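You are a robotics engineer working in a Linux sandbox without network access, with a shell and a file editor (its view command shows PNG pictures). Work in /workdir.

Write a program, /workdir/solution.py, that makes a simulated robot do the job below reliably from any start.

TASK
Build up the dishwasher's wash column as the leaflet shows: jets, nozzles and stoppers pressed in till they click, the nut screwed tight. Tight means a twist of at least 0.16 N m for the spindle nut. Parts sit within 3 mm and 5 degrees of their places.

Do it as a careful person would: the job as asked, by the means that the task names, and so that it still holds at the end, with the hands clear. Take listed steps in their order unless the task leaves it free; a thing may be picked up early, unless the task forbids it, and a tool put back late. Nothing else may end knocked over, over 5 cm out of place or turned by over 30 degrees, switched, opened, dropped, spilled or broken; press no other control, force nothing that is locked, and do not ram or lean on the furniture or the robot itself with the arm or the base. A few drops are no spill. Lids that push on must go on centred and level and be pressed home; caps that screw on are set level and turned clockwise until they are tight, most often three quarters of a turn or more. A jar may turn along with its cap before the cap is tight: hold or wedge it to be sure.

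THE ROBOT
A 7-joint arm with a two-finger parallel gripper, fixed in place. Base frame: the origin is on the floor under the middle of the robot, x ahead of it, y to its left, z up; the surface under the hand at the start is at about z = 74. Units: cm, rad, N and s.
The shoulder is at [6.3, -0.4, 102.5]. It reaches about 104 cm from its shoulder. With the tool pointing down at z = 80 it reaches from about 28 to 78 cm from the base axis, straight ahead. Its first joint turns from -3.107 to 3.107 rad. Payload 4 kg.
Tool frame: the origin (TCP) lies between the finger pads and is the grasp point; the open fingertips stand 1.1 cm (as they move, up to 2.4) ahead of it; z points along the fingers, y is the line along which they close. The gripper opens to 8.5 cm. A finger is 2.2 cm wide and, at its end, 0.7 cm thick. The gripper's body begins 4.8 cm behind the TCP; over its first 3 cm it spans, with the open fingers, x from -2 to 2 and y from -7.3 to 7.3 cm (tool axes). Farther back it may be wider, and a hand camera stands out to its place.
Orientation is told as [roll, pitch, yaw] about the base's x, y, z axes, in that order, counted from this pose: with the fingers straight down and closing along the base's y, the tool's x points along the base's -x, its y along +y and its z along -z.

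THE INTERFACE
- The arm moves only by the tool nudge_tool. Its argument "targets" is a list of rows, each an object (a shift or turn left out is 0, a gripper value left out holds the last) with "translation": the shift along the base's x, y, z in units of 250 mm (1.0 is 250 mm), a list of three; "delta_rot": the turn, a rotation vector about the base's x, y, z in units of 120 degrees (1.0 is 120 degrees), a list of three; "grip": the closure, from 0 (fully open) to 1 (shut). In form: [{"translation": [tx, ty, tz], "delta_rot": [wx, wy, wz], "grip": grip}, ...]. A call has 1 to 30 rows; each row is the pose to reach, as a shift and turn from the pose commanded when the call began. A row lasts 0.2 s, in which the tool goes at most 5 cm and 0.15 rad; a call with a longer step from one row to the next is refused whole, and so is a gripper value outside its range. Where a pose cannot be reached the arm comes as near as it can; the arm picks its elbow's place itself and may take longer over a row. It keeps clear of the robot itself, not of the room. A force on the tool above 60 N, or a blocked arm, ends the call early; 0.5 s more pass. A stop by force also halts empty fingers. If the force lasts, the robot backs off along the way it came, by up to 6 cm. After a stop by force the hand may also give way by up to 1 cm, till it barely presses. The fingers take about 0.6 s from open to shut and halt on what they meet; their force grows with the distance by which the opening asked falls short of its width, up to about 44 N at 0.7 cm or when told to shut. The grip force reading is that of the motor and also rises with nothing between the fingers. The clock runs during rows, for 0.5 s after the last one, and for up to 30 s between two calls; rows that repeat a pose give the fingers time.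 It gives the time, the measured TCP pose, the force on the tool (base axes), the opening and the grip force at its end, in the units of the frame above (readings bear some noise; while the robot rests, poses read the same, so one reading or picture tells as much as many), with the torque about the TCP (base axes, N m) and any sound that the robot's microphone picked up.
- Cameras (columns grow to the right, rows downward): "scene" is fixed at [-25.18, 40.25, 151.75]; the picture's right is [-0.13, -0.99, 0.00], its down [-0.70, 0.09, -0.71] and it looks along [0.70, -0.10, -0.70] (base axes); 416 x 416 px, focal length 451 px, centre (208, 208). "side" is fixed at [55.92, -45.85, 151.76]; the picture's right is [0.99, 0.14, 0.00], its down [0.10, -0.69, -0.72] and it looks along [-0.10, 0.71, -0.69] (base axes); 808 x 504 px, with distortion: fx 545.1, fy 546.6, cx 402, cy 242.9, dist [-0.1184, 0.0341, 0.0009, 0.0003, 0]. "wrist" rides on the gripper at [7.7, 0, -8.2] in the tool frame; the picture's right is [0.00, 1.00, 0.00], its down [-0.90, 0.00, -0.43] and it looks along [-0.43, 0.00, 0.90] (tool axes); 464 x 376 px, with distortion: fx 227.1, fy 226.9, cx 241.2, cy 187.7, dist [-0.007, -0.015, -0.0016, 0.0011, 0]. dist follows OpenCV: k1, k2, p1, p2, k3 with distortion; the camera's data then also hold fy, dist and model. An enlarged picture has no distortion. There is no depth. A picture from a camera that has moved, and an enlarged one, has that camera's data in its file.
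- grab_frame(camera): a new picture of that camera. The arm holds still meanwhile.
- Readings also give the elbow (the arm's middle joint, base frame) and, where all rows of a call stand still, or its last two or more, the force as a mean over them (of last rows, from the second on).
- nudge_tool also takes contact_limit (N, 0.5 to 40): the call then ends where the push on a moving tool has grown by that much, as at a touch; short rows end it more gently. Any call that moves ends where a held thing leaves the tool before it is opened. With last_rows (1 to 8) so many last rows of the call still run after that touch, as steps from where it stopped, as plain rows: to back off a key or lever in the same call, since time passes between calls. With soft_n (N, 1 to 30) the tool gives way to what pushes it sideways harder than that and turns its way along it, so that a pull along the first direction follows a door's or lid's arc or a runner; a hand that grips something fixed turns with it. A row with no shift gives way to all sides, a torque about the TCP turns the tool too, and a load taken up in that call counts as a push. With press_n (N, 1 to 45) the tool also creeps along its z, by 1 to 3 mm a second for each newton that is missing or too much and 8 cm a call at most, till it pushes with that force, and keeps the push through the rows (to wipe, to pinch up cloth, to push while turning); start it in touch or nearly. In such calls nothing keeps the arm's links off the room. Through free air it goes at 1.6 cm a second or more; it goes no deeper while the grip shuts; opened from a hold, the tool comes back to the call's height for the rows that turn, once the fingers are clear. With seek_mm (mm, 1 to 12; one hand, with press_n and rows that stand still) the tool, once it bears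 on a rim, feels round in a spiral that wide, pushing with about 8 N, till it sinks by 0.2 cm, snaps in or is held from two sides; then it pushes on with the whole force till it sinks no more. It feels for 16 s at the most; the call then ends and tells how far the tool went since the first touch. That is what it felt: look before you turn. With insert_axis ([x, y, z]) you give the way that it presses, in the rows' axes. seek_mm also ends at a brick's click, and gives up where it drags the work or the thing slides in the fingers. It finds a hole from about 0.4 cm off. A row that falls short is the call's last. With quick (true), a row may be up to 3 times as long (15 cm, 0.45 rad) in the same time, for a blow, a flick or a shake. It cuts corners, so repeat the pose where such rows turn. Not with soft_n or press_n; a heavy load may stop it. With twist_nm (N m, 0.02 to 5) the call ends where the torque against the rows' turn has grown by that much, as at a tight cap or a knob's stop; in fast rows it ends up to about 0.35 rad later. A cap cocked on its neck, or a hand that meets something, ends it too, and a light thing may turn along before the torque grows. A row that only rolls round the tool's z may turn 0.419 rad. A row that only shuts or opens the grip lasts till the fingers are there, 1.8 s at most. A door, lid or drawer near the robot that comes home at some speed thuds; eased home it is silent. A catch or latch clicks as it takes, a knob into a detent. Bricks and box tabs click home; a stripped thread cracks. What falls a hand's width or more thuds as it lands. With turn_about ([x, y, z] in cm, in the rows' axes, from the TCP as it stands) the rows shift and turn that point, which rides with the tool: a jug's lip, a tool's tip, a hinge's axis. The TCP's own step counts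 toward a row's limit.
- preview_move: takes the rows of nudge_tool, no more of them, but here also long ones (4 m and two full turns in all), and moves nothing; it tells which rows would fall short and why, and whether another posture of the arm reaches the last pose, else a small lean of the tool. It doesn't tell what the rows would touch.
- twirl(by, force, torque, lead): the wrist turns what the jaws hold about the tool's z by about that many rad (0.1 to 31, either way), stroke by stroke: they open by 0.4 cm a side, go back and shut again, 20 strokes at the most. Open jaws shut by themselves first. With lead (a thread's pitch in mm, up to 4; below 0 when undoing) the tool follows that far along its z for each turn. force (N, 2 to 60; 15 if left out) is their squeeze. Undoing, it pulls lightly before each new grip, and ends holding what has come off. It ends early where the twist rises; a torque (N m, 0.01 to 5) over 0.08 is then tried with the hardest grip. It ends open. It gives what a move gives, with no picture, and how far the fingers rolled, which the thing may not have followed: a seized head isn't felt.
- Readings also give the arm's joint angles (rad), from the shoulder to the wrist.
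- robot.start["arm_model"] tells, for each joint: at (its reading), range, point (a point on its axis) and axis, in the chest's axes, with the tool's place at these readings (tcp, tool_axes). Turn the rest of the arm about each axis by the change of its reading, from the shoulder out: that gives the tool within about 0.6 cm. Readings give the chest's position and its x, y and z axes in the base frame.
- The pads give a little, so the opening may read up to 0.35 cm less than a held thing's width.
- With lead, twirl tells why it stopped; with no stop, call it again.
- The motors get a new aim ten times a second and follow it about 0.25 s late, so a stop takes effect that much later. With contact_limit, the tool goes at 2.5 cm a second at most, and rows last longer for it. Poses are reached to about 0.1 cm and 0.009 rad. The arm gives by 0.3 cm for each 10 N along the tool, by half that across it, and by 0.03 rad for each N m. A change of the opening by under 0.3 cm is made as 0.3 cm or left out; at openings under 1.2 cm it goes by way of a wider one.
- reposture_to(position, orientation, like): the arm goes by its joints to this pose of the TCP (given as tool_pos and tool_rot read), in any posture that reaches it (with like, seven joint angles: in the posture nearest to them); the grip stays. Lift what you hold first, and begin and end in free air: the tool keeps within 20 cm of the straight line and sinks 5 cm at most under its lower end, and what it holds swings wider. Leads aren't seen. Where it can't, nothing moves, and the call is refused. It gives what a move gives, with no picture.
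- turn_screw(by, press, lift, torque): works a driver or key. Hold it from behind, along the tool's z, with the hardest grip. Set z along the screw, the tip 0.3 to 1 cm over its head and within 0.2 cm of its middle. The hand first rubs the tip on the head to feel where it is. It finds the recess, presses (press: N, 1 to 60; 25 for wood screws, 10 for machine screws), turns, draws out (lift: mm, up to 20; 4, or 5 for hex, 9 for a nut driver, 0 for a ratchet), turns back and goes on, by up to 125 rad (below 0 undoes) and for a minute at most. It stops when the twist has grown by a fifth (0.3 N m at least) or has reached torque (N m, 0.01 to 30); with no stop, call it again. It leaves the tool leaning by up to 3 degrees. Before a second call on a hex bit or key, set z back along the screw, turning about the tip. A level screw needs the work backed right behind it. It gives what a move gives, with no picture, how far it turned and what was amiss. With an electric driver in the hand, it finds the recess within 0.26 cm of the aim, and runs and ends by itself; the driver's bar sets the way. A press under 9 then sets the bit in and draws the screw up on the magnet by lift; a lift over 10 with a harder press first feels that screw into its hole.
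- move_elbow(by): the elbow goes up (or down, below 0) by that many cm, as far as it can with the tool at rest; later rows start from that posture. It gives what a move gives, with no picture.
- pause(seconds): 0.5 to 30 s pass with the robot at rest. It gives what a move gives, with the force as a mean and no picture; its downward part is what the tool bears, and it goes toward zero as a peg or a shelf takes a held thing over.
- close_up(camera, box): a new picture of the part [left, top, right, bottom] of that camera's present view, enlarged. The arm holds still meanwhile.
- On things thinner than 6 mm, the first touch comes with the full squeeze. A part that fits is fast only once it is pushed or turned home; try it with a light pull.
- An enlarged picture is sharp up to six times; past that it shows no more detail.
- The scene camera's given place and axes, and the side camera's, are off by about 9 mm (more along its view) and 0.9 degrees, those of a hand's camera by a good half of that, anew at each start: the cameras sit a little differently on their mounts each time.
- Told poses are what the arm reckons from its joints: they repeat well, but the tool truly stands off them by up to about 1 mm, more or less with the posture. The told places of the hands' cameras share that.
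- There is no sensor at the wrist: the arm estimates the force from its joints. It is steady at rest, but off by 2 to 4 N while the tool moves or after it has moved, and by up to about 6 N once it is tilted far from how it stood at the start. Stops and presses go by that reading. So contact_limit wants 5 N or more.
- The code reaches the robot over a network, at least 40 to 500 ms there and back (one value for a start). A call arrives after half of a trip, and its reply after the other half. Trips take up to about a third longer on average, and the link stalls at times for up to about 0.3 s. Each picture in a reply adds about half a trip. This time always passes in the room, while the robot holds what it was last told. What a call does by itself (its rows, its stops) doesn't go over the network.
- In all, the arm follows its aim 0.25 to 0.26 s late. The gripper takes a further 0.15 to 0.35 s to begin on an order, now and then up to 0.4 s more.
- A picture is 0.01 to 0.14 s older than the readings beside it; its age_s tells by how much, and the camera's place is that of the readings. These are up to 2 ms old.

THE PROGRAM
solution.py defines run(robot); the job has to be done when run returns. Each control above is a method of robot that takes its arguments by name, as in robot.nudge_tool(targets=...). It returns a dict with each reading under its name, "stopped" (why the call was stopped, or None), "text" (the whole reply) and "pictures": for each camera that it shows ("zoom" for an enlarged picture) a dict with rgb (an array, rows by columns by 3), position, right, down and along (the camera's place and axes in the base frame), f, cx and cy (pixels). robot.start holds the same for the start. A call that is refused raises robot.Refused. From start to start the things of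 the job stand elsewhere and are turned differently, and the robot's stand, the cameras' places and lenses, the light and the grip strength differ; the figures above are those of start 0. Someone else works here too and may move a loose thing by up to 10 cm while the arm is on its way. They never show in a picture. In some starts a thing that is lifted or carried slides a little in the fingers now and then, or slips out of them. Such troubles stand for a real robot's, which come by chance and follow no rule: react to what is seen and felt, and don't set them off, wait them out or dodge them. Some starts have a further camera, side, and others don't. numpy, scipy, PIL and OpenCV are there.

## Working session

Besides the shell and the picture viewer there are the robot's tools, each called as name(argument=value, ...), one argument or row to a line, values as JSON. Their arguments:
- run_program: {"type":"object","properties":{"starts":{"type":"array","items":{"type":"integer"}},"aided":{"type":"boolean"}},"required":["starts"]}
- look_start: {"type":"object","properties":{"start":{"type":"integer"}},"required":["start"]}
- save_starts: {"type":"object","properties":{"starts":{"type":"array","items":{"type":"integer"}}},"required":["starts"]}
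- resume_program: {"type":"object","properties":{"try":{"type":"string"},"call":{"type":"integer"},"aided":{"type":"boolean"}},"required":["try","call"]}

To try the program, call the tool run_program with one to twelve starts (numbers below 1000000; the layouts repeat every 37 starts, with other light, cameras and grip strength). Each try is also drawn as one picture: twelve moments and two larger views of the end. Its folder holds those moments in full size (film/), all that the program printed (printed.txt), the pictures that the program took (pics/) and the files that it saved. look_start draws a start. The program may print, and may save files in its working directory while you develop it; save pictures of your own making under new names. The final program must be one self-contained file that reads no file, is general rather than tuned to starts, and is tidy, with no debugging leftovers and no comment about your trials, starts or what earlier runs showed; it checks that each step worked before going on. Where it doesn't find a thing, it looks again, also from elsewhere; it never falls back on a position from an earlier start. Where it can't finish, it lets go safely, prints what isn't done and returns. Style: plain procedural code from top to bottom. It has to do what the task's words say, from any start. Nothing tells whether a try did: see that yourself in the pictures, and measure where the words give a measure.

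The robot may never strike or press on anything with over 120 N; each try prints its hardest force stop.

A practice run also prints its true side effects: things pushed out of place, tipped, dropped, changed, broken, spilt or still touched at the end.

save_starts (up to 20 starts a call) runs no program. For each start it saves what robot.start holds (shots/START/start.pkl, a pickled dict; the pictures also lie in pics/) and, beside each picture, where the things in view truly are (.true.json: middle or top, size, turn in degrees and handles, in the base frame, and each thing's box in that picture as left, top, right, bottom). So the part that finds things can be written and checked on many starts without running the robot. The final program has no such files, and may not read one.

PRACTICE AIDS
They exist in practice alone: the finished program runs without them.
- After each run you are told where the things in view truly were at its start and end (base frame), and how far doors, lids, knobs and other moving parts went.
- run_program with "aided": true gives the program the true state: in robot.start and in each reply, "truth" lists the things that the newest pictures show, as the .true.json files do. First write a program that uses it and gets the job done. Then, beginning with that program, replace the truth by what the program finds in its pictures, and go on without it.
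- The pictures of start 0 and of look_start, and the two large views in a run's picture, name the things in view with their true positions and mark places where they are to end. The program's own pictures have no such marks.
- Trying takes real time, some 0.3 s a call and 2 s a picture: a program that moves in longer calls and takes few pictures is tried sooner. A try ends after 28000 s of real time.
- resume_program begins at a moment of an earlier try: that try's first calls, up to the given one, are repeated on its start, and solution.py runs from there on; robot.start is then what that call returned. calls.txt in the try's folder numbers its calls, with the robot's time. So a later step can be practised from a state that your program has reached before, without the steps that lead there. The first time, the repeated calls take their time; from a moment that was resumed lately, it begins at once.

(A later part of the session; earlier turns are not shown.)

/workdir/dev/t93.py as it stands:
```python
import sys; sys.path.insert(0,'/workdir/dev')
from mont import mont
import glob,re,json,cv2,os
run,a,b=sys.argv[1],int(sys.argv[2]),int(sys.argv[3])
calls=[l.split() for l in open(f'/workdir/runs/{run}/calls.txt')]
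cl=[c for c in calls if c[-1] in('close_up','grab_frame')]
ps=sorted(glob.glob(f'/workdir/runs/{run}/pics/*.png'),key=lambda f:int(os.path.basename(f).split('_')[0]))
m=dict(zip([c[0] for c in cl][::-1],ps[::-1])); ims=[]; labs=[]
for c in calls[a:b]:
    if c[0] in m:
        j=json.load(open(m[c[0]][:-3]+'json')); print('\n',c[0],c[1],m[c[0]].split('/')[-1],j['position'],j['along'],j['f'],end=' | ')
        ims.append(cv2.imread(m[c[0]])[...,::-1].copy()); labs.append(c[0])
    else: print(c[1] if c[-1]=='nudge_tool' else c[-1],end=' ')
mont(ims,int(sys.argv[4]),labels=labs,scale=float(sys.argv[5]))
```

run_program(
  starts=[223,176,95,196,234,198,199,200,201,202,203,204],
)

```text
start 223: the program ran to its end; ended at 1797 s after 936 calls; force stops 0; side effects: none; picture: runs/062_start223/film.png
truly, at the start (base frame, cm): wash column middle [47.3, 18.8, 81.1], turned -126.0 degrees; filter cup middle [48.5, 47.7, 76.1], turned 86.0 degrees; filter cup middle [74.7, 20.6, 76.1], turned 180.0 degrees; drain bung middle [74.1, 10.7, 76.2], turned -72.0 degrees; slip ring middle [29.0, 29.7, 74.8], turned -45.0 degrees; slip ring middle [61.4, 5.1, 74.8], turned 122.0 degrees; spacer bush middle [31.6, 35.0, 75.2], turned -93.0 degrees; wash arm middle [27.9, 47.7, 76.5], turned 45.0 degrees; rinse arm middle [78.1, 2.8, 76.1], turned -136.0 degrees; wash jet middle [21.4, 32.1, 75.2], turned 23.0 degrees; wash jet middle [19.3, 28.7, 74.8], turned 170.0 degrees; wash jet middle [26.4, 60.9, 74.8], turned 163.0 degrees; wash jet middle [30.1, 57.3, 74.8], turned -27.0 degrees; arm stopper middle [38.2, 48.1, 75.6], turned -45.0 degrees; arm stopper middle [39.2, 53.0, 75.4], turned -35.0 degrees; rinse nozzle middle [60.3, -3.8, 75.1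], turned 139.0 degrees
truly, at the end (base frame, cm): wash column middle [47.3, 18.8, 81.1], turned -126.0 degrees; filter cup middle [52.0, 23.1, 76.5], turned 71.0 degrees; filter cup middle [44.6, 13.1, 76.5], turned -89.0 degrees; drain bung middle [43.5, 21.6, 76.6], turned -120.0 degrees; slip ring middle [47.3, 18.9, 86.4], turned -1.0 degrees; slip ring middle [47.3, 18.9, 79.4], turned -6.0 degrees; spacer bush middle [47.3, 18.9, 83.2], turned -39.0 degrees; wash arm middle [47.3, 18.8, 81.1], turned -126.0 degrees; rinse arm middle [47.3, 18.9, 85.0], turned -36.0 degrees; wash jet middle [53.1, 26.9, 81.7], turned -46.0 degrees; wash jet middle [44.2, 14.6, 81.7], turned 134.0 degrees; wash jet middle [41.4, 10.8, 81.7], turned -18.0 degrees; wash jet middle [50.3, 23.0, 81.7], turned -29.0 degrees; arm stopper middle [55.8, 30.6, 81.7], turned 58.0 degrees; arm stopper middle [38.7, 7.1, 81.7], turned 44.0 degrees; rinse nozzle middle [57.9, 11.3, 85.5], turned -28.0 degrees
The wash column is built up.

start 176: the program ran to its end; ended at 1794 s after 902 calls; force stops 0; side effects: none; picture: runs/062_start176/film.png
truly, at the start (base frame, cm): wash column middle [43.2, -23.0, 81.1], turned 177.0 degrees; filter cup middle [58.5, -6.0, 76.1], turned 40.0 degrees; filter cup middle [57.7, -41.2, 76.1], turned -74.0 degrees; drain bung middle [58.4, -48.3, 76.2], turned 151.0 degrees; slip ring middle [36.5, -4.5, 74.8], turned -90.0 degrees; slip ring middle [40.0, -41.3, 74.8], turned -152.0 degrees; spacer bush middle [43.4, -10.4, 74.8], turned 179.0 degrees; wash arm middle [48.5, 9.0, 76.5], turned 0.0 degrees; rinse arm middle [57.6, -54.6, 76.1], turned 173.0 degrees; wash jet middle [42.3, -2.2, 75.2], turned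 -166.0 degrees; wash jet middle [34.2, 4.7, 75.2], turned -8.0 degrees; wash jet middle [49.7, 14.0, 74.8], turned 37.0 degrees; wash jet middle [46.6, 5.0, 75.2], turned -86.0 degrees; arm stopper middle [56.0, 2.0, 75.6], turned -90.0 degrees; arm stopper middle [47.8, -3.4, 75.4], turned 174.0 degrees; rinse nozzle middle [37.3, -62.7, 74.7], turned 97.0 degrees
truly, at the end (base frame, cm): wash column middle [43.2, -23.0, 81.1], turned 177.0 degrees; filter cup middle [36.8, -23.8, 76.5], turned 49.0 degrees; filter cup middle [49.2, -24.5, 76.5], turned -179.0 degrees; drain bung middle [43.5, -18.2, 76.6], turned 107.0 degrees; slip ring middle [43.1, -22.9, 86.4], turned -167.0 degrees; slip ring middle [43.2, -22.9, 79.4], turned 154.0 degrees; spacer bush middle [43.1, -22.9, 83.2], turned 86.0 degrees; wash arm middle [43.1, -22.9, 81.1], turned -3.0 degrees; rinse arm middle [43.1, -22.9, 85.0], turned 86.0 degrees; wash jet middle [53.1, -23.5, 81.7], turned 85.0 degrees; wash jet middle [37.9, -22.6, 81.7], turned 37.0 degrees; wash jet middle [48.3, -23.2, 81.7], turned -116.0 degrees; wash jet middle [33.1, -22.3, 81.7], turned -112.0 degrees; arm stopper middle [57.6, -23.8, 81.7], turned -144.0 degrees; arm stopper middle [28.7, -22.0, 81.7], turned 48.0 degrees; rinse nozzle middle [43.9, -10.0, 85.5], turned 21.0 degrees
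The wash column is built up.

start 95: the program ran to its end; ended at 1518 s after 914 calls; force stops 0; side effects: none; picture: runs/062_start95/film.png
truly, at the start (base frame, cm): wash column middle [51.3, 39.8, 81.1], turned 44.0 degrees; filter cup middle [42.3, 58.5, 76.1], turned -92.0 degrees; filter cup middle [69.6, 35.0, 76.1], turned -22.0 degrees; drain bung middle [76.4, 29.7, 76.2], turned -45.0 degrees; slip ring middle [27.7, 40.5, 74.8], turned 99.0 degrees; slip ring middle [55.2, 13.7, 74.8], turned -175.0 degrees; spacer bush middle [38.5, 43.9, 74.8], turned -96.0 degrees; wash arm middle [27.9, 61.9, 76.5], turned 45.0 degrees; rinse arm middle [76.8, 19.5, 76.0], turned 39.0 degrees; wash jet middle [19.6, 48.2, 75.2], turned 27.0 degrees; wash jet middle [27.5, 47.7, 75.2], turned -97.0 degrees; wash jet middle [34.1, 52.9, 75.2], turned -103.0 degrees; wash jet middle [25.2, 70.1, 74.8], turned 171.0 degrees; arm stopper middle [34.0, 64.2, 75.6], turned -103.0 degrees; arm stopper middle [18.5, 67.6, 75.0], turned 44.0 degrees; rinse nozzle middle [75.3, 6.4, 74.7], turned 148.0 degrees
truly, at the end (base frame, cm): wash column middle [51.3, 39.8, 81.1], turned 44.0 degrees; filter cup middle [55.0, 45.0, 76.5], turned 87.0 degrees; filter cup middle [45.9, 36.3, 76.5], turned -67.0 degrees; drain bung middle [54.5, 36.4, 76.6], turned 49.0 degrees; slip ring middle [51.3, 39.8, 86.4], turned -6.0 degrees; slip ring middle [51.2, 39.8, 79.4], turned -173.0 degrees; spacer bush middle [51.3, 39.8, 83.2], turned 124.0 degrees; wash arm middle [51.2, 39.8, 81.1], turned 44.0 degrees; rinse arm middle [51.3, 39.8, 85.0], turned -46.0 degrees; wash jet middle [47.5, 36.2, 81.7], turned 123.0 degrees; wash jet middle [55.0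, 43.4, 81.7], turned 158.0 degrees; wash jet middle [44.0, 32.9, 81.7], turned 143.0 degrees; wash jet middle [58.4, 46.7, 81.7], turned 137.0 degrees; arm stopper middle [40.8, 29.8, 81.7], turned -137.0 degrees; arm stopper middle [61.7, 49.9, 81.7], turned 32.0 degrees; rinse nozzle middle [46.7, 44.5, 85.5], turned 8.0 degrees
The wash column is built up.

start 196: the program ran to its end; ended at 1951 s after 958 calls; force stops 0; side effects: none; picture: runs/062_start196/film.png
truly, at the start (base frame, cm): wash column middle [49.3, 38.3, 81.1], turned 87.0 degrees; filter cup middle [43.1, 55.5, 76.1], turned -20.0 degrees; filter cup middle [69.0, 34.1, 76.1], turned -156.0 degrees; drain bung middle [73.0, 26.9, 76.2], turned 28.0 degrees; slip ring middle [29.5, 45.1, 74.8], turned -33.0 degrees; slip ring middle [53.0, 16.1, 74.8], turned 71.0 degrees; spacer bush middle [38.4, 50.6, 75.2], turned 139.0 degrees; wash arm middle [27.9, 61.9, 76.5], turned 45.0 degrees; rinse arm middle [73.2, 16.6, 76.2], turned 45.0 degrees; wash jet middle [24.0, 48.1, 75.7], turned -45.0 degrees; wash jet middle [27.1, 54.2, 75.2], turned 0.0 degrees; wash jet middle [32.1, 61.0, 75.2], turned 113.0 degrees; wash jet middle [35.9, 55.9, 75.2], turned 32.0 degrees; arm stopper middle [29.5, 57.1, 75.4], turned -151.0 degrees; arm stopper middle [20.6, 69.3, 75.0], turned 68.0 degrees; rinse nozzle middle [59.0, 8.8, 75.1], turned 34.0 degrees
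truly, at the end (base frame, cm): wash column middle [49.3, 38.3, 81.1], turned 87.0 degrees; filter cup middle [48.5, 44.5, 76.5], turned -59.0 degrees; filter cup middle [47.7, 32.1, 76.5], turned -65.0 degrees; drain bung middle [54.0, 38.0, 76.6], turned 180.0 degrees; slip ring middle [49.3, 38.3, 79.4], turned 18.0 degrees; slip ring middle [49.3, 38.3, 86.4], turned 33.0 degrees; spacer bush middle [49.4, 38.3, 83.2], turned 55.0 degrees; wash arm middle [49.3, 38.3, 81.1], turned 87.0 degrees; rinse arm middle [49.3, 38.3, 85.0], turned -3.0 degrees; wash jet middle [49.0, 33.1, 81.7], turned -98.0 degrees; wash jet middle [48.7, 28.3, 81.7], turned -10.0 degrees; wash jet middle [49.9, 48.3, 81.7], turned 144.0 degrees; wash jet middle [49.6, 43.5, 81.7], turned 118.0 degrees; arm stopper middle [48.4, 23.8, 81.7], turned 101.0 degrees; arm stopper middle [50.2, 52.8, 81.7], turned 137.0 degrees; rinse nozzle middle [55.8, 38.0, 85.6], turned -5.0 degrees
The wash column is built up.

start 234: the program ran to its end; ended at 340 s after 221 calls; force stops 0; side effects: none; picture: runs/062_start234/film.png
truly, at the start (base frame, cm): wash column middle [58.7, 30.5, 81.1], turned -43.0 degrees; filter cup middle [49.3, 47.3, 76.1], turned -82.0 degrees; filter cup middle [94.9, 26.3, 75.7], turned -5.0 degrees; drain bung middle [83.4, 22.7, 76.2], turned -45.0 degrees; slip ring middle [36.7, 35.9, 74.8], turned 36.0 degrees; slip ring middle [62.3, 7.2, 74.8], turned -125.0 degrees; spacer bush middle [43.8, 44.6, 75.2], turned -45.0 degrees; wash arm middle [35.0, 54.8, 76.5], turned 45.0 degrees; rinse arm middle [80.3, 9.6, 76.2], turned 45.0 degrees; wash jet middle [37.1, 41.8, 75.2], turned -98.0 degrees; wash jet middle [31.6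, 37.8, 75.2], turned 146.0 degrees; wash jet middle [26.1, 59.2, 74.8], turned 61.0 degrees; wash jet middle [29.6, 64.4, 74.8], turned 159.0 degrees; arm stopper middle [44.4, 57.3, 75.5], turned -68.0 degrees; arm stopper middle [42.1, 48.8, 75.4], turned 123.0 degrees; rinse nozzle middle [74.5, 9.0, 75.1], turned 140.0 degrees
truly, at the end (base frame, cm): wash column middle [58.7, 30.5, 81.1], turned -43.0 degrees; filter cup middle [64.0, 27.2, 76.5], turned 141.0 degrees; filter cup middle [93.9, 35.3, 75.7], turned -3.0 degrees; drain bung middle [55.5, 27.0, 76.6], turned 8.0 degrees; slip ring middle [36.7, 35.9, 74.8], turned 36.0 degrees; slip ring middle [62.3, 7.2, 74.8], turned -125.0 degrees; spacer bush middle [43.8, 44.6, 75.2], turned -45.0 degrees; wash arm middle [35.0, 54.8, 76.5], turned 45.0 degrees; rinse arm middle [80.3, 9.6, 76.2], turned 45.0 degrees; wash jet middle [37.5, 41.7, 75.2], turned -15.0 degrees; wash jet middle [31.5, 38.3, 75.2], turned 105.0 degrees; wash jet middle [26.1, 59.2, 74.8], turned 61.0 degrees; wash jet middle [29.6, 64.4, 74.8], turned 159.0 degrees; arm stopper middle [44.4, 57.3, 75.5], turned -68.0 degrees; arm stopper middle [42.1, 48.8, 75.4], turned 123.0 degrees; rinse nozzle middle [74.1, 9.2, 75.1], turned 147.0 degrees
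Not done: the cup lies where the hand cannot take it. Still to be mounted: 1 x cup, 2 x ring, 1 x wash arm, 2 x stopper, 4 x jet, 1 x bush, 1 x rinse arm, 4 x nozzle, 1 x nut

start 198: the program ran to its end; ended at 1506 s after 880 calls; force stops 0; side effects: none; picture: runs/062_start198/film.png
truly, at the start (base frame, cm): wash column middle [51.3, 25.8, 81.1], turned -45.0 degrees; filter cup middle [40.2, 41.4, 76.1], turned -17.0 degrees; filter cup middle [71.4, 19.8, 76.1], turned -45.0 degrees; drain bung middle [76.7, 16.7, 76.2], turned -57.0 degrees; slip ring middle [29.0, 29.7, 74.8], turned -45.0 degrees; slip ring middle [54.6, 1.6, 74.8], turned 93.0 degrees; spacer bush middle [37.6, 24.0, 74.8], turned -119.0 degrees; wash arm middle [27.9, 47.7, 76.5], turned 45.0 degrees; rinse arm middle [73.2, 2.5, 76.2], turned 45.0 degrees; wash jet middle [26.0, 31.7, 75.2], turned 55.0 degrees; wash jet middle [15.6, 42.1, 75.1], turned 107.0 degrees; wash jet middle [23.5, 59.0, 74.8], turned 122.0 degrees; wash jet middle [24.7, 53.1, 74.8], turned 109.0 degrees; arm stopper middle [19.8, 56.1, 75.0], turned -45.0 degrees; arm stopper middle [44.5, 51.6, 75.4], turned -118.0 degrees; rinse nozzle middle [64.5, -1.6, 75.1], turned -147.0 degrees
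truly, at the end (base frame, cm): wash column middle [51.3, 25.8, 81.1], turned -45.0 degrees; filter cup middle [56.6, 22.3, 76.5], turned -83.0 degrees; filter cup middle [47.8, 30.9, 76.5], turned -41.0 degrees; drain bung middle [47.9, 22.4, 76.6], turned -22.0 degrees; slip ring middle [51.3, 25.8, 86.4], turned -5.0 degrees; slip ring middle [51.2, 25.8, 79.4], turned -104.0 degrees; spacer bush middle [51.2, 25.8, 83.2], turned 69.0 degrees; wash arm middle [51.2, 25.8, 81.1], turned 135.0 degrees; rinse arm middle [51.3, 25.8, 85.0], turned 45.0 degrees; wash jet middle [54.9, 22.1, 81.7], turned -104.0 degrees; wash jet middle [58.3, 18.7, 81.7], turned -119.0 degrees; wash jet middle [44.1, 32.8, 81.7], turned 63.0 degrees; wash jet middle [47.5, 29.4, 81.7], turned 167.0 degrees; arm stopper middle [61.5, 15.5, 81.7], turned 30.0 degrees; arm stopper middle [41.0, 36.0, 81.7], turned 77.0 degrees; rinse nozzle middle [46.7, 21.1, 85.5], turned 76.0 degrees
The wash column is built up.

start 199: the program ran to its end; ended at 1526 s after 856 calls; force stops 0; side effects: none; picture: runs/062_start199/film.png
truly, at the start (base frame, cm): wash column middle [41.7, 31.3, 81.1], turned -146.0 degrees; filter cup middle [41.7, 56.6, 76.1], turned -45.0 degrees; filter cup middle [65.3, 29.7, 76.1], turned -78.0 degrees; drain bung middle [72.8, 26.2, 76.2], turned -45.0 degrees; slip ring middle [23.5, 40.4, 74.8], turned 107.0 degrees; slip ring middle [72.3, 3.0, 74.4], turned 18.0 degrees; spacer bush middle [29.7, 41.0, 75.2], turned 111.0 degrees; wash arm middle [24.4, 58.3, 76.5], turned 45.0 degrees; rinse arm middle [69.6, 13.1, 76.2], turned 45.0 degrees; wash jet middle [14.2, 55.6, 74.8], turned 88.0 degrees; wash jet middle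 [24.0, 48.1, 75.7], turned -45.0 degrees; wash jet middle [35.6, 55.1, 75.2], turned 62.0 degrees; wash jet middle [15.5, 65.3, 74.8], turned -17.0 degrees; arm stopper middle [30.0, 49.6, 75.4], turned 0.0 degrees; arm stopper middle [22.2, 67.4, 75.0], turned 76.0 degrees; rinse nozzle middle [53.1, 6.8, 75.1], turned 93.0 degrees
truly, at the end (base frame, cm): wash column middle [41.7, 31.3, 81.1], turned -146.0 degrees; filter cup middle [37.2, 26.8, 76.5], turned -151.0 degrees; filter cup middle [47.5, 33.8, 76.5], turned -98.0 degrees; drain bung middle [39.1, 35.2, 76.6], turned -106.0 degrees; slip ring middle [41.7, 31.4, 86.4], turned 31.0 degrees; slip ring middle [41.8, 31.4, 79.4], turned 38.0 degrees; spacer bush middle [41.7, 31.3, 83.2], turned 18.0 degrees; wash arm middle [41.7, 31.3, 81.1], turned 35.0 degrees; rinse arm middle [41.8, 31.4, 85.0], turned -56.0 degrees; wash jet middle [33.5, 25.6, 81.7], turned 27.0 degrees; wash jet middle [37.5, 28.4, 81.7], turned -104.0 degrees; wash jet middle [50.0, 37.0, 81.7], turned -43.0 degrees; wash jet middle [46.0, 34.3, 81.7], turned -58.0 degrees; arm stopper middle [53.7, 39.6, 81.7], turned -91.0 degrees; arm stopper middle [29.8, 23.1, 81.7], turned 46.0 degrees; rinse nozzle middle [38.1, 36.8, 85.6], turned -63.0 degrees
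The wash column is built up.

start 200: the program ran to its end; ended at 1647 s after 1002 calls; force stops 0; side effects: none; picture: runs/062_start200/film.png
truly, at the start (base frame, cm): wash column middle [41.9, 23.6, 81.1], turned 120.0 degrees; filter cup middle [41.7, 51.5, 76.1], turned -55.0 degrees; filter cup middle [63.6, 21.8, 76.1], turned -120.0 degrees; drain bung middle [68.0, 15.6, 76.2], turned 173.0 degrees; slip ring middle [25.5, 33.2, 74.8], turned -45.0 degrees; slip ring middle [51.6, 7.1, 74.8], turned -45.0 degrees; spacer bush middle [30.7, 36.1, 75.2], turned 43.0 degrees; wash arm middle [24.4, 51.3, 76.5], turned 45.0 degrees; rinse arm middle [69.7, 6.0, 76.2], turned 45.0 degrees; wash jet middle [23.1, 35.2, 75.2], turned -88.0 degrees; wash jet middle [12.9, 36.8, 74.8], turned 65.0 degrees; wash jet middle [16.1, 56.4, 74.8], turned 87.0 degrees; wash jet middle [32.4, 44.6, 75.2], turned 75.0 degrees; arm stopper middle [34.6, 51.6, 75.6], turned -45.0 degrees; arm stopper middle [27.7, 62.4, 75.0], turned -115.0 degrees; rinse nozzle middle [52.4, 0.2, 75.2], turned 77.0 degrees
truly, at the end (base frame, cm): wash column middle [41.9, 23.6, 81.1], turned 120.0 degrees; filter cup middle [43.9, 17.7, 76.5], turned -96.0 degrees; filter cup middle [37.7, 28.2, 76.5], turned -79.0 degrees; drain bung middle [45.9, 26.0, 76.6], turned -125.0 degrees; slip ring middle [41.9, 23.6, 86.4], turned -139.0 degrees; slip ring middle [41.8, 23.6, 79.4], turned -48.0 degrees; spacer bush middle [41.8, 23.5, 83.2], turned -130.0 degrees; wash arm middle [41.8, 23.6, 81.1], turned 120.0 degrees; rinse arm middle [41.8, 23.6, 85.0], turned 31.0 degrees; wash jet middle [44.5, 19.1, 81.7], turned 147.0 degrees; wash jet middle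 [39.2, 28.0, 81.7], turned -143.0 degrees; wash jet middle [36.8, 32.2, 81.7], turned -157.0 degrees; wash jet middle [46.9, 14.9, 81.7], turned -112.0 degrees; arm stopper middle [34.5, 36.1, 81.7], turned -130.0 degrees; arm stopper middle [49.2, 11.1, 81.7], turned -164.0 degrees; rinse nozzle middle [36.3, 20.3, 85.5], turned 64.0 degrees
The wash column is built up.

start 201: the program ran to its end; ended at 1739 s after 987 calls; force stops 0; side effects: none; picture: runs/062_start201/film.png
truly, at the start (base frame, cm): wash column middle [45.8, 33.4, 81.1], turned -48.0 degrees; filter cup middle [37.5, 56.1, 76.1], turned -172.0 degrees; filter cup middle [63.9, 27.4, 76.1], turned 140.0 degrees; drain bung middle [71.1, 25.8, 76.2], turned 51.0 degrees; slip ring middle [22.5, 38.6, 74.8], turned 144.0 degrees; slip ring middle [51.6, 14.1, 74.8], turned -45.0 degrees; spacer bush middle [33.2, 48.1, 75.2], turned -45.0 degrees; wash arm middle [24.4, 58.3, 76.5], turned 45.0 degrees; rinse arm middle [69.7, 13.1, 76.2], turned 45.0 degrees; wash jet middle [14.4, 41.1, 74.8], turned 135.0 degrees; wash jet middle [19.8, 48.0, 75.2], turned -163.0 degrees; wash jet middle [19.7, 71.0, 74.8], turned 96.0 degrees; wash jet middle [31.9, 52.2, 75.2], turned -128.0 degrees; arm stopper middle [36.7, 63.6, 75.5], turned 45.0 degrees; arm stopper middle [20.7, 64.8, 75.0], turned 17.0 degrees; rinse nozzle middle [58.6, 6.9, 75.1], turned 59.0 degrees
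truly, at the end (base frame, cm): wash column middle [45.8, 33.4, 81.1], turned -48.0 degrees; filter cup middle [50.7, 29.7, 76.5], turned 119.0 degrees; filter cup middle [42.5, 38.9, 76.5], turned -52.0 degrees; drain bung middle [42.2, 30.3, 76.6], turned 98.0 degrees; slip ring middle [45.7, 33.4, 86.4], turned -31.0 degrees; slip ring middle [45.7, 33.4, 79.4], turned 95.0 degrees; spacer bush middle [45.7, 33.4, 83.2], turned 13.0 degrees; wash arm middle [45.7, 33.4, 81.1], turned 132.0 degrees; rinse arm middle [45.7, 33.4, 85.0], turned -139.0 degrees; wash jet middle [39.1, 40.8, 81.7], turned 51.0 degrees; wash jet middle [52.4, 25.9, 81.7], turned 137.0 degrees; wash jet middle [42.3, 37.3, 81.7], turned 43.0 degrees; wash jet middle [49.2, 29.5, 81.7], turned 121.0 degrees; arm stopper middle [55.4, 22.6, 81.7], turned -127.0 degrees; arm stopper middle [36.1, 44.2, 81.7], turned 100.0 degrees; rinse nozzle middle [35.9, 24.9, 85.5], turned -121.0 degrees
The wash column is built up.

start 202: the program ran to its end; ended at 1565 s after 933 calls; force stops 0; side effects: none; picture: runs/062_start202/film.png
truly, at the start (base frame, cm): wash column middle [39.2, 33.6, 81.1], turned 15.0 degrees; filter cup middle [34.2, 54.2, 76.1], turned -158.0 degrees; filter cup middle [57.1, 28.8, 76.1], turned 45.0 degrees; drain bung middle [66.8, 23.2, 76.2], turned -67.0 degrees; slip ring middle [21.6, 48.5, 74.8], turned -134.0 degrees; slip ring middle [44.5, 14.1, 74.8], turned -45.0 degrees; spacer bush middle [25.7, 43.7, 75.2], turned -177.0 degrees; wash arm middle [17.3, 58.3, 76.5], turned 45.0 degrees; rinse arm middle [62.6, 13.1, 76.2], turned 45.0 degrees; wash jet middle [15.2, 42.2, 75.2], turned -135.0 degrees; wash jet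 middle [7.0, 55.3, 74.8], turned 174.0 degrees; wash jet middle [19.6, 54.5, 75.2], turned -118.0 degrees; wash jet middle [15.9, 67.5, 74.8], turned 76.0 degrees; arm stopper middle [22.1, 57.5, 75.4], turned -141.0 degrees; arm stopper middle [21.6, 70.0, 75.0], turned -153.0 degrees; rinse nozzle middle [42.3, 10.8, 75.1], turned 45.0 degrees
truly, at the end (base frame, cm): wash column middle [39.2, 33.6, 81.1], turned 15.0 degrees; filter cup middle [32.8, 33.2, 76.5], turned -88.0 degrees; filter cup middle [44.9, 36.3, 76.5], turned -53.0 degrees; drain bung middle [40.4, 29.1, 76.6], turned 138.0 degrees; slip ring middle [39.3, 33.6, 79.4], turned 135.0 degrees; slip ring middle [39.2, 33.6, 86.4], turned -4.0 degrees; spacer bush middle [39.2, 33.6, 83.2], turned 62.0 degrees; wash arm middle [39.3, 33.6, 81.1], turned 15.0 degrees; rinse arm middle [39.2, 33.6, 85.0], turned 104.0 degrees; wash jet middle [48.9, 36.1, 81.7], turned -166.0 degrees; wash jet middle [29.6, 31.1, 81.7], turned 122.0 degrees; wash jet middle [34.2, 32.3, 81.7], turned -64.0 degrees; wash jet middle [44.3, 34.9, 81.7], turned 87.0 degrees; arm stopper middle [53.3, 37.2, 81.7], turned 133.0 degrees; arm stopper middle [25.2, 29.9, 81.7], turned 42.0 degrees; rinse nozzle middle [40.8, 27.3, 85.5], turned 150.0 degrees
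The wash column is built up.

start 203: the program ran to its end; ended at 1471 s after 870 calls; force stops 0; side effects: none; picture: runs/062_start203/film.png
truly, at the start (base frame, cm): wash column middle [47.2, 38.4, 81.1], turned -50.0 degrees; filter cup middle [39.1, 51.3, 76.1], turned -152.0 degrees; filter cup middle [66.5, 30.6, 76.1], turned -123.0 degrees; drain bung middle [75.1, 25.3, 76.2], turned -173.0 degrees; slip ring middle [25.4, 40.3, 74.8], turned -45.0 degrees; slip ring middle [52.7, 15.4, 74.8], turned 71.0 degrees; spacer bush middle [32.4, 36.6, 74.8], turned -145.0 degrees; wash arm middle [24.4, 58.3, 76.5], turned 45.0 degrees; rinse arm middle [74.7, 13.0, 76.0], turned 45.0 degrees; wash jet middle [12.1, 40.9, 74.8], turned 114.0 degrees; wash jet middle [16.2, 37.1, 74.8], turned -53.0 degrees; wash jet middle [40.2, 60.0, 75.2], turned -105.0 degrees; wash jet middle [18.4, 62.3, 74.8], turned 54.0 degrees; arm stopper middle [19.5, 67.6, 75.0], turned 172.0 degrees; arm stopper middle [37.5, 57.0, 75.4], turned -60.0 degrees; rinse nozzle middle [74.2, 4.2, 74.7], turned -155.0 degrees
truly, at the end (base frame, cm): wash column middle [47.2, 38.4, 81.1], turned -50.0 degrees; filter cup middle [44.2, 43.9, 76.5], turned -54.0 degrees; filter cup middle [52.2, 34.4, 76.5], turned -162.0 degrees; drain bung middle [43.6, 35.4, 76.6], turned -173.0 degrees; slip ring middle [47.3, 38.3, 86.4], turned 6.0 degrees; slip ring middle [47.3, 38.4, 79.4], turned -39.0 degrees; spacer bush middle [47.3, 38.4, 83.2], turned -119.0 degrees; wash arm middle [47.3, 38.4, 81.1], turned -50.0 degrees; rinse arm middle [47.3, 38.3, 85.0], turned 40.0 degrees; wash jet middle [50.6, 34.4, 81.7], turned 50.0 degrees; wash jet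 middle [53.7, 30.7, 81.7], turned -158.0 degrees; wash jet middle [40.9, 46.1, 81.7], turned 27.0 degrees; wash jet middle [43.9, 42.4, 81.7], turned 27.0 degrees; arm stopper middle [56.6, 27.3, 81.7], turned -37.0 degrees; arm stopper middle [38.0, 49.5, 81.7], turned 31.0 degrees; rinse nozzle middle [42.3, 34.2, 85.5], turned -3.0 degrees
The wash column is built up.

start 204: the program ran to its end; ended at 1619 s after 977 calls; force stops 0; side effects: none; picture: runs/062_start204/film.png
truly, at the start (base frame, cm): wash column middle [49.5, -23.0, 81.1], turned -90.0 degrees; filter cup middle [57.5, -5.1, 76.1], turned 161.0 degrees; filter cup middle [59.5, -41.5, 76.1], turned -90.0 degrees; drain bung middle [56.5, -47.2, 76.2], turned -58.0 degrees; slip ring middle [36.5, -4.5, 74.8], turned -90.0 degrees; slip ring middle [33.5, -41.2, 74.8], turned 39.0 degrees; spacer bush middle [39.2, -21.2, 74.8], turned 135.0 degrees; wash arm middle [48.5, 9.0, 76.5], turned 0.0 degrees; rinse arm middle [48.5, -55.0, 76.2], turned 0.0 degrees; wash jet middle [45.6, 16.7, 74.8], turned -120.0 degrees; wash jet middle [33.0, 2.4, 75.2], turned -140.0 degrees; wash jet middle [60.6, -0.7, 75.2], turned 138.0 degrees; wash jet middle [58.5, 17.4, 74.8], turned 175.0 degrees; arm stopper middle [52.4, -1.5, 75.4], turned -86.0 degrees; arm stopper middle [62.0, 4.4, 75.4], turned 49.0 degrees; rinse nozzle middle [30.0, -50.1, 74.7], turned -175.0 degrees
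truly, at the end (base frame, cm): wash column middle [49.5, -23.0, 81.1], turned -90.0 degrees; filter cup middle [50.6, -29.2, 76.5], turned -14.0 degrees; filter cup middle [50.7, -16.9, 76.5], turned -130.0 degrees; drain bung middle [44.8, -23.1, 76.6], turned -23.0 degrees; slip ring middle [49.5, -23.0, 86.4], turned -72.0 degrees; slip ring middle [49.5, -23.1, 79.4], turned 6.0 degrees; spacer bush middle [49.5, -23.0, 83.2], turned 44.0 degrees; wash arm middle [49.4, -23.0, 81.1], turned -90.0 degrees; rinse arm middle [49.5, -23.0, 85.0], turned -180.0 degrees; wash jet middle [49.5, -28.2, 81.7], turned 99.0 degrees; wash jet middle [49.4, -13.0, 81.7], turned -144.0 degrees; wash jet middle [49.5, -33.0, 81.7], turned -148.0 degrees; wash jet middle [49.4, -17.8, 81.7], turned -11.0 degrees; arm stopper middle [49.6, -37.5, 81.7], turned 160.0 degrees; arm stopper middle [49.3, -8.5, 81.7], turned 26.0 degrees; rinse nozzle middle [62.5, -22.9, 85.5], turned -146.0 degrees
The wash column is built up.
```

```bash
cd /workdir; python3 dev/t93.py 062_start234 178 221 5 0.6; python3 - <<'E'
import sys; sys.path.insert(0,'/workdir/dev')
import cv2, numpy as np
S=[223,176,95,196,198,199,200,201,202,203,204]
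import glob,os
ims=[]
for s in S:
    f=sorted(glob.glob(f'/workdir/runs/062_start{s}/film/*.png'))[-1]
    im=cv2.imread(f); h,w=im.shape[:2]
    im=cv2.resize(im[int(h*.3):int(h*.85),int(w*.22):int(w*.77)],(440,440),interpolation=cv2.INTER_CUBIC)
    cv2.putText(im,str(s),(4,22),0,0.7,(0,0,255),2); ims.append(im)
ims.append(np.zeros_like(ims[0]))
cv2.imwrite('/workdir/ends.png',np.vstack([np.hstack(ims[i:i+4]) for i in (0,4,8)]))
E
```

```text
269.3 270.2 271.0 272.2 273.2 
 184 273.4 213_zoom.png [55.29, 28.93, 94.98] [-0.0138, 0.0899, -0.9959] 1046.6 | 275.3 278.3 
 187 278.4 217_zoom.png [44.0, 52.69, 90.45] [0.3018, -0.3061, -0.9028] 936.0 | 279.3 281.4 282.2 283.9 
 192 284.1 222_zoom.png [43.98, 52.72, 86.85] [0.3033, -0.3025, -0.9037] 890.8 | 285.5 286.3 291.3 292.4 
 197 292.5 227_zoom.png [71.87, 26.84, 90.85] [-0.439, 0.0185, -0.8983] 890.8 | 293.5 294.3 296.6 297.8 298.6 299.6 301.4 
 205 301.6 236_zoom.png [71.87, 26.86, 90.8] [-0.4396, 0.0187, -0.898] 937.5 | 305.4 move_elbow 
 208 307.2 239_zoom.png [93.89, 26.32, 93.11] [0.3279, -0.0014, -0.9448] 957.5 | 308.5 310.4 move_elbow 
 212 312.7 244_zoom.png [87.81, 26.99, 94.71] [0.3918, -0.0441, -0.9191] 689.8 | 315.9 
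 214 316.1 246_zoom.png [79.51, 27.96, 117.19] [0.3941, -0.0463, -0.9179] 691.1 | 321.8 move_elbow 
 217 324.3 249_zoom.png [88.68, 30.03, 95.72] [0.2767, 0.2743, -0.9209] 1073.5 | 326.5 move_elbow 
 220 328.8 253_zoom.png [82.72, 35.34, 93.94] [0.1116, -0.0063, -0.9937] 972.4 | 340.2 
```

View /workdir/runs/062_start234/film.png

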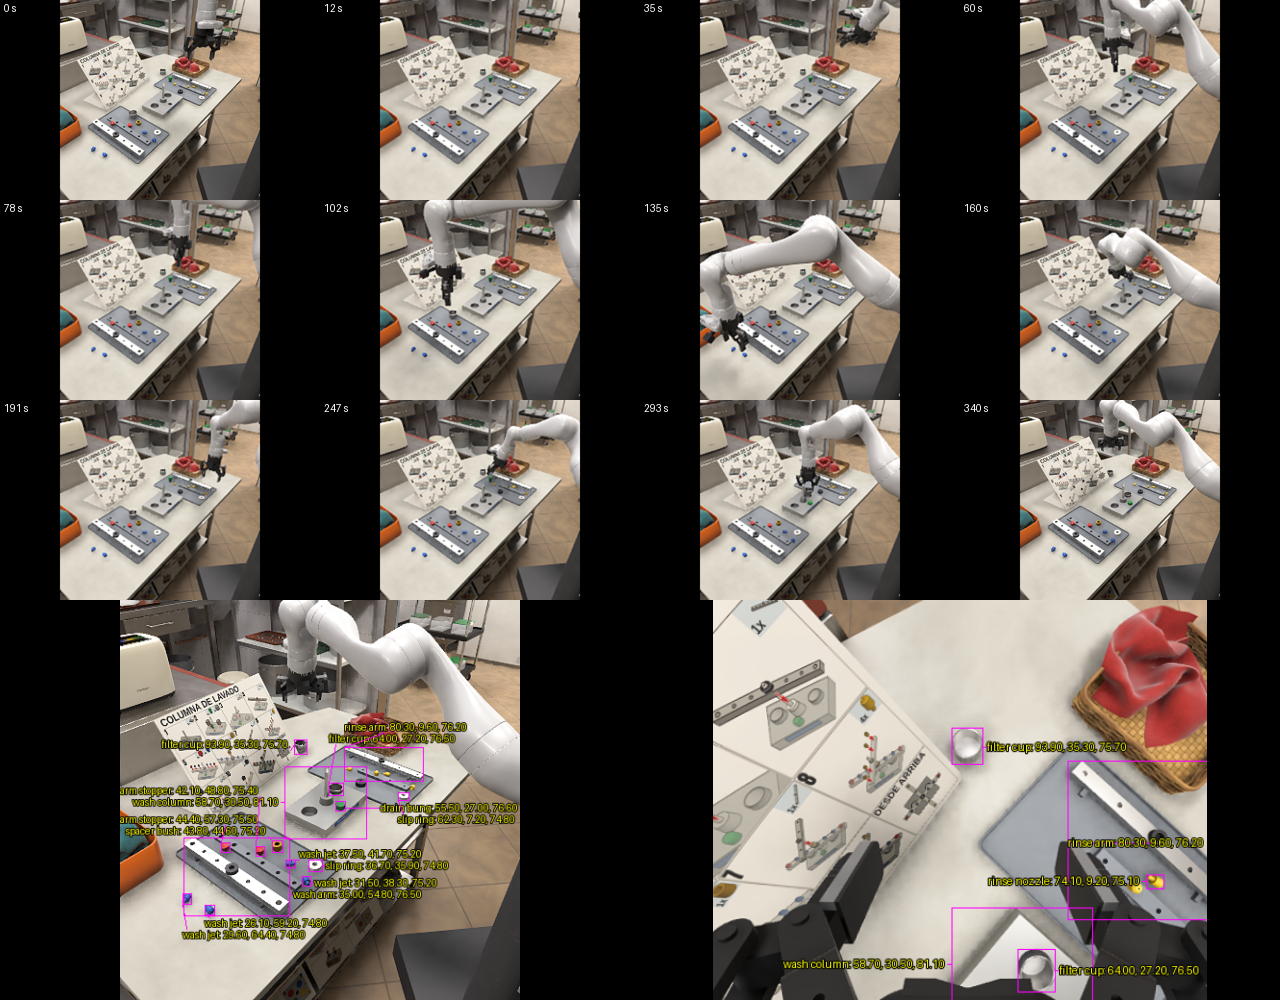

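View /workdir/m.png

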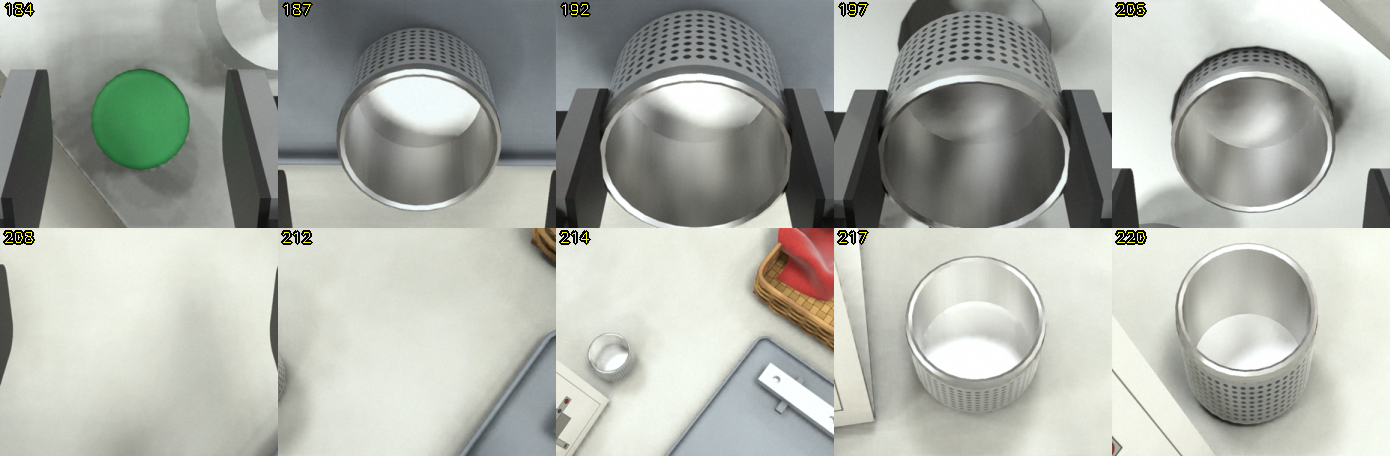

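View /workdir/ends.png

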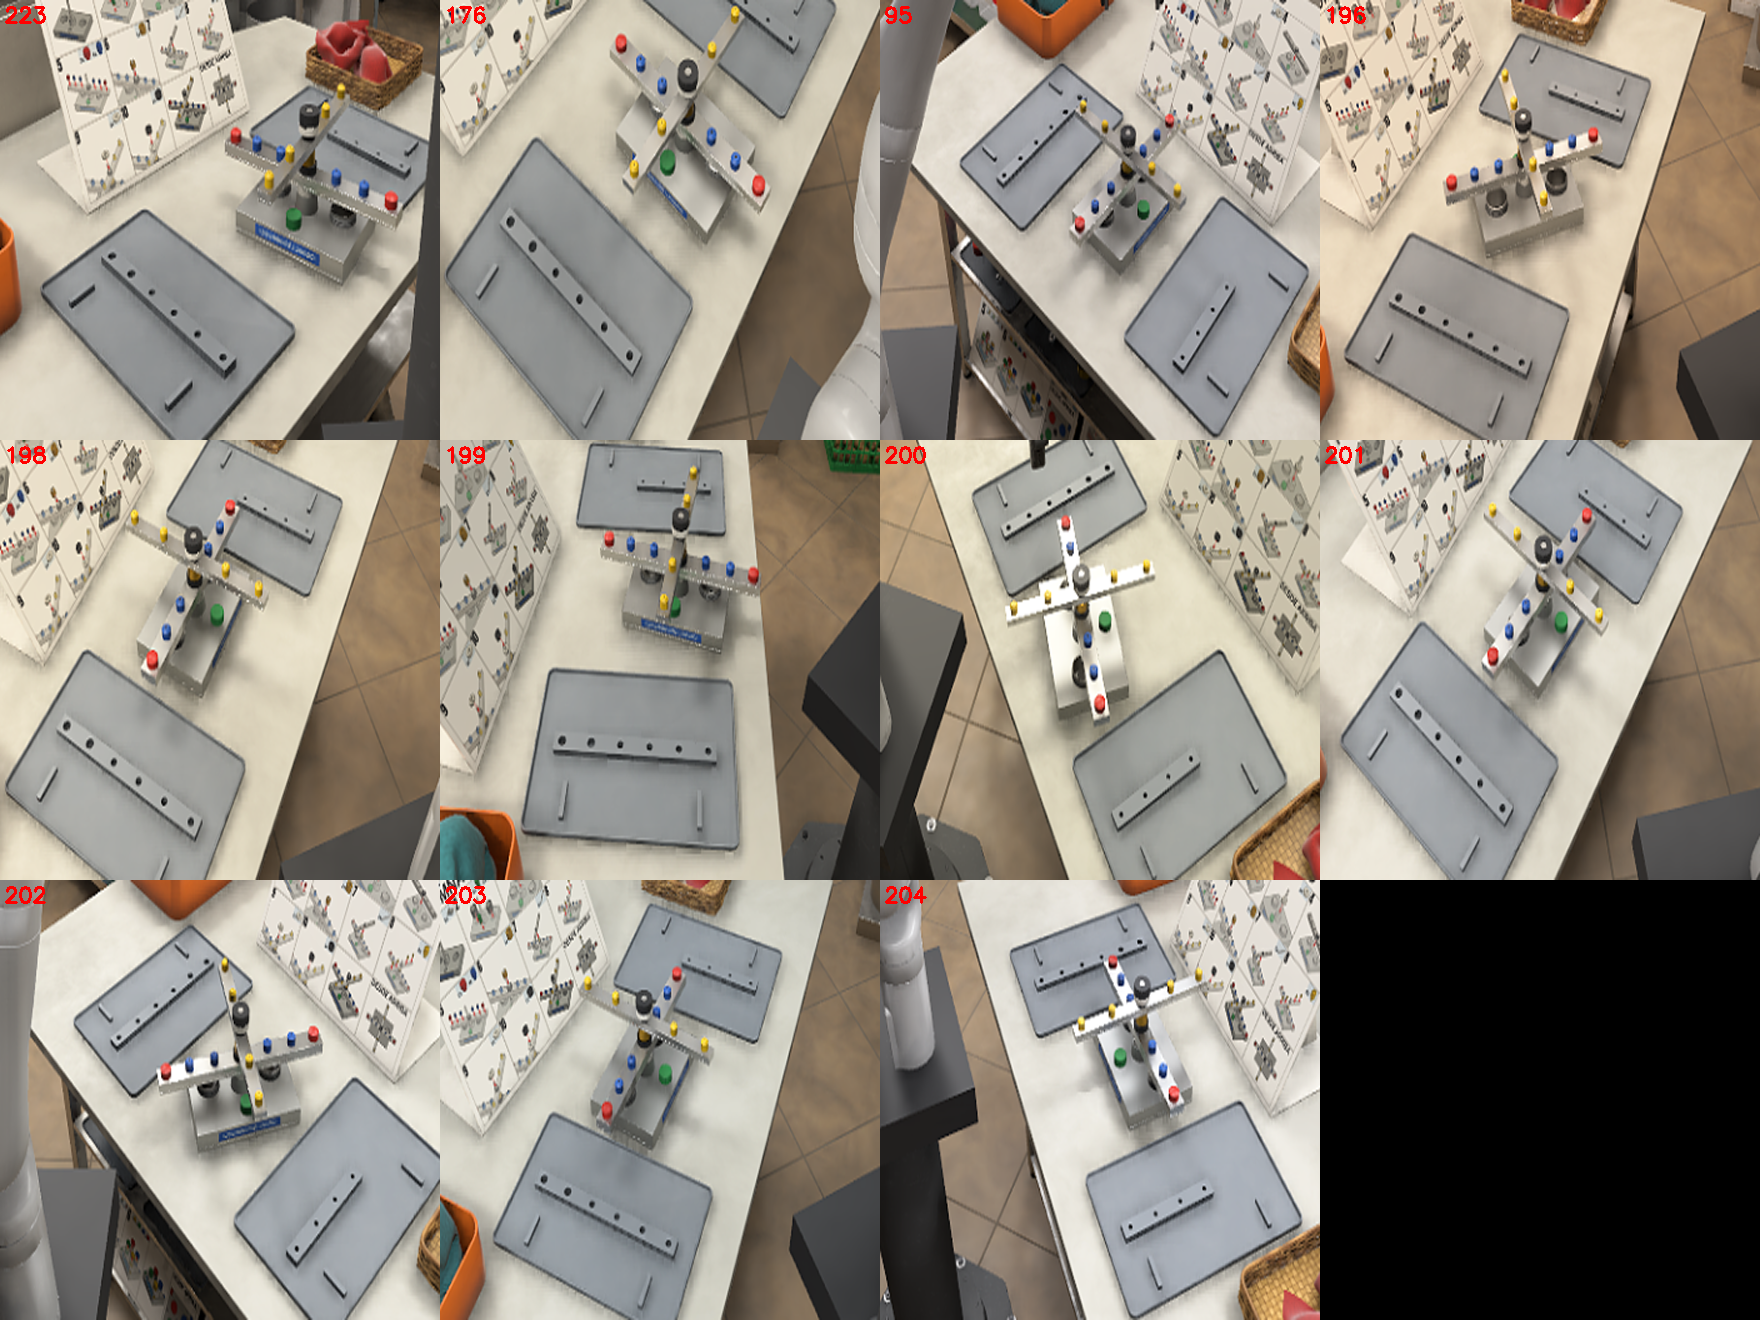

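```bash
cd /workdir; cmp solution.py runs/062_start204/solution.py && echo same; grep -nE "print\(|open\(|pickle|truth|import |TODO|debug" solution.py; grep -niE "\b(start [0-9]+|run [0-9]+|earlier run)" solution.py; wc -l solution.py
```

```text
same
7:import cv2
8:import numpy as np
9:from scipy.optimize import least_squares
10:from scipy.spatial.transform import Rotation
2028:        print('The wash column is built up.')
2031:        print(f'Not done: {trouble}. Still to be mounted:', ', '.join(f'{count} x {kind}' for kind, count in left.items() if count) or 'nothing')
2032 solution.py
```

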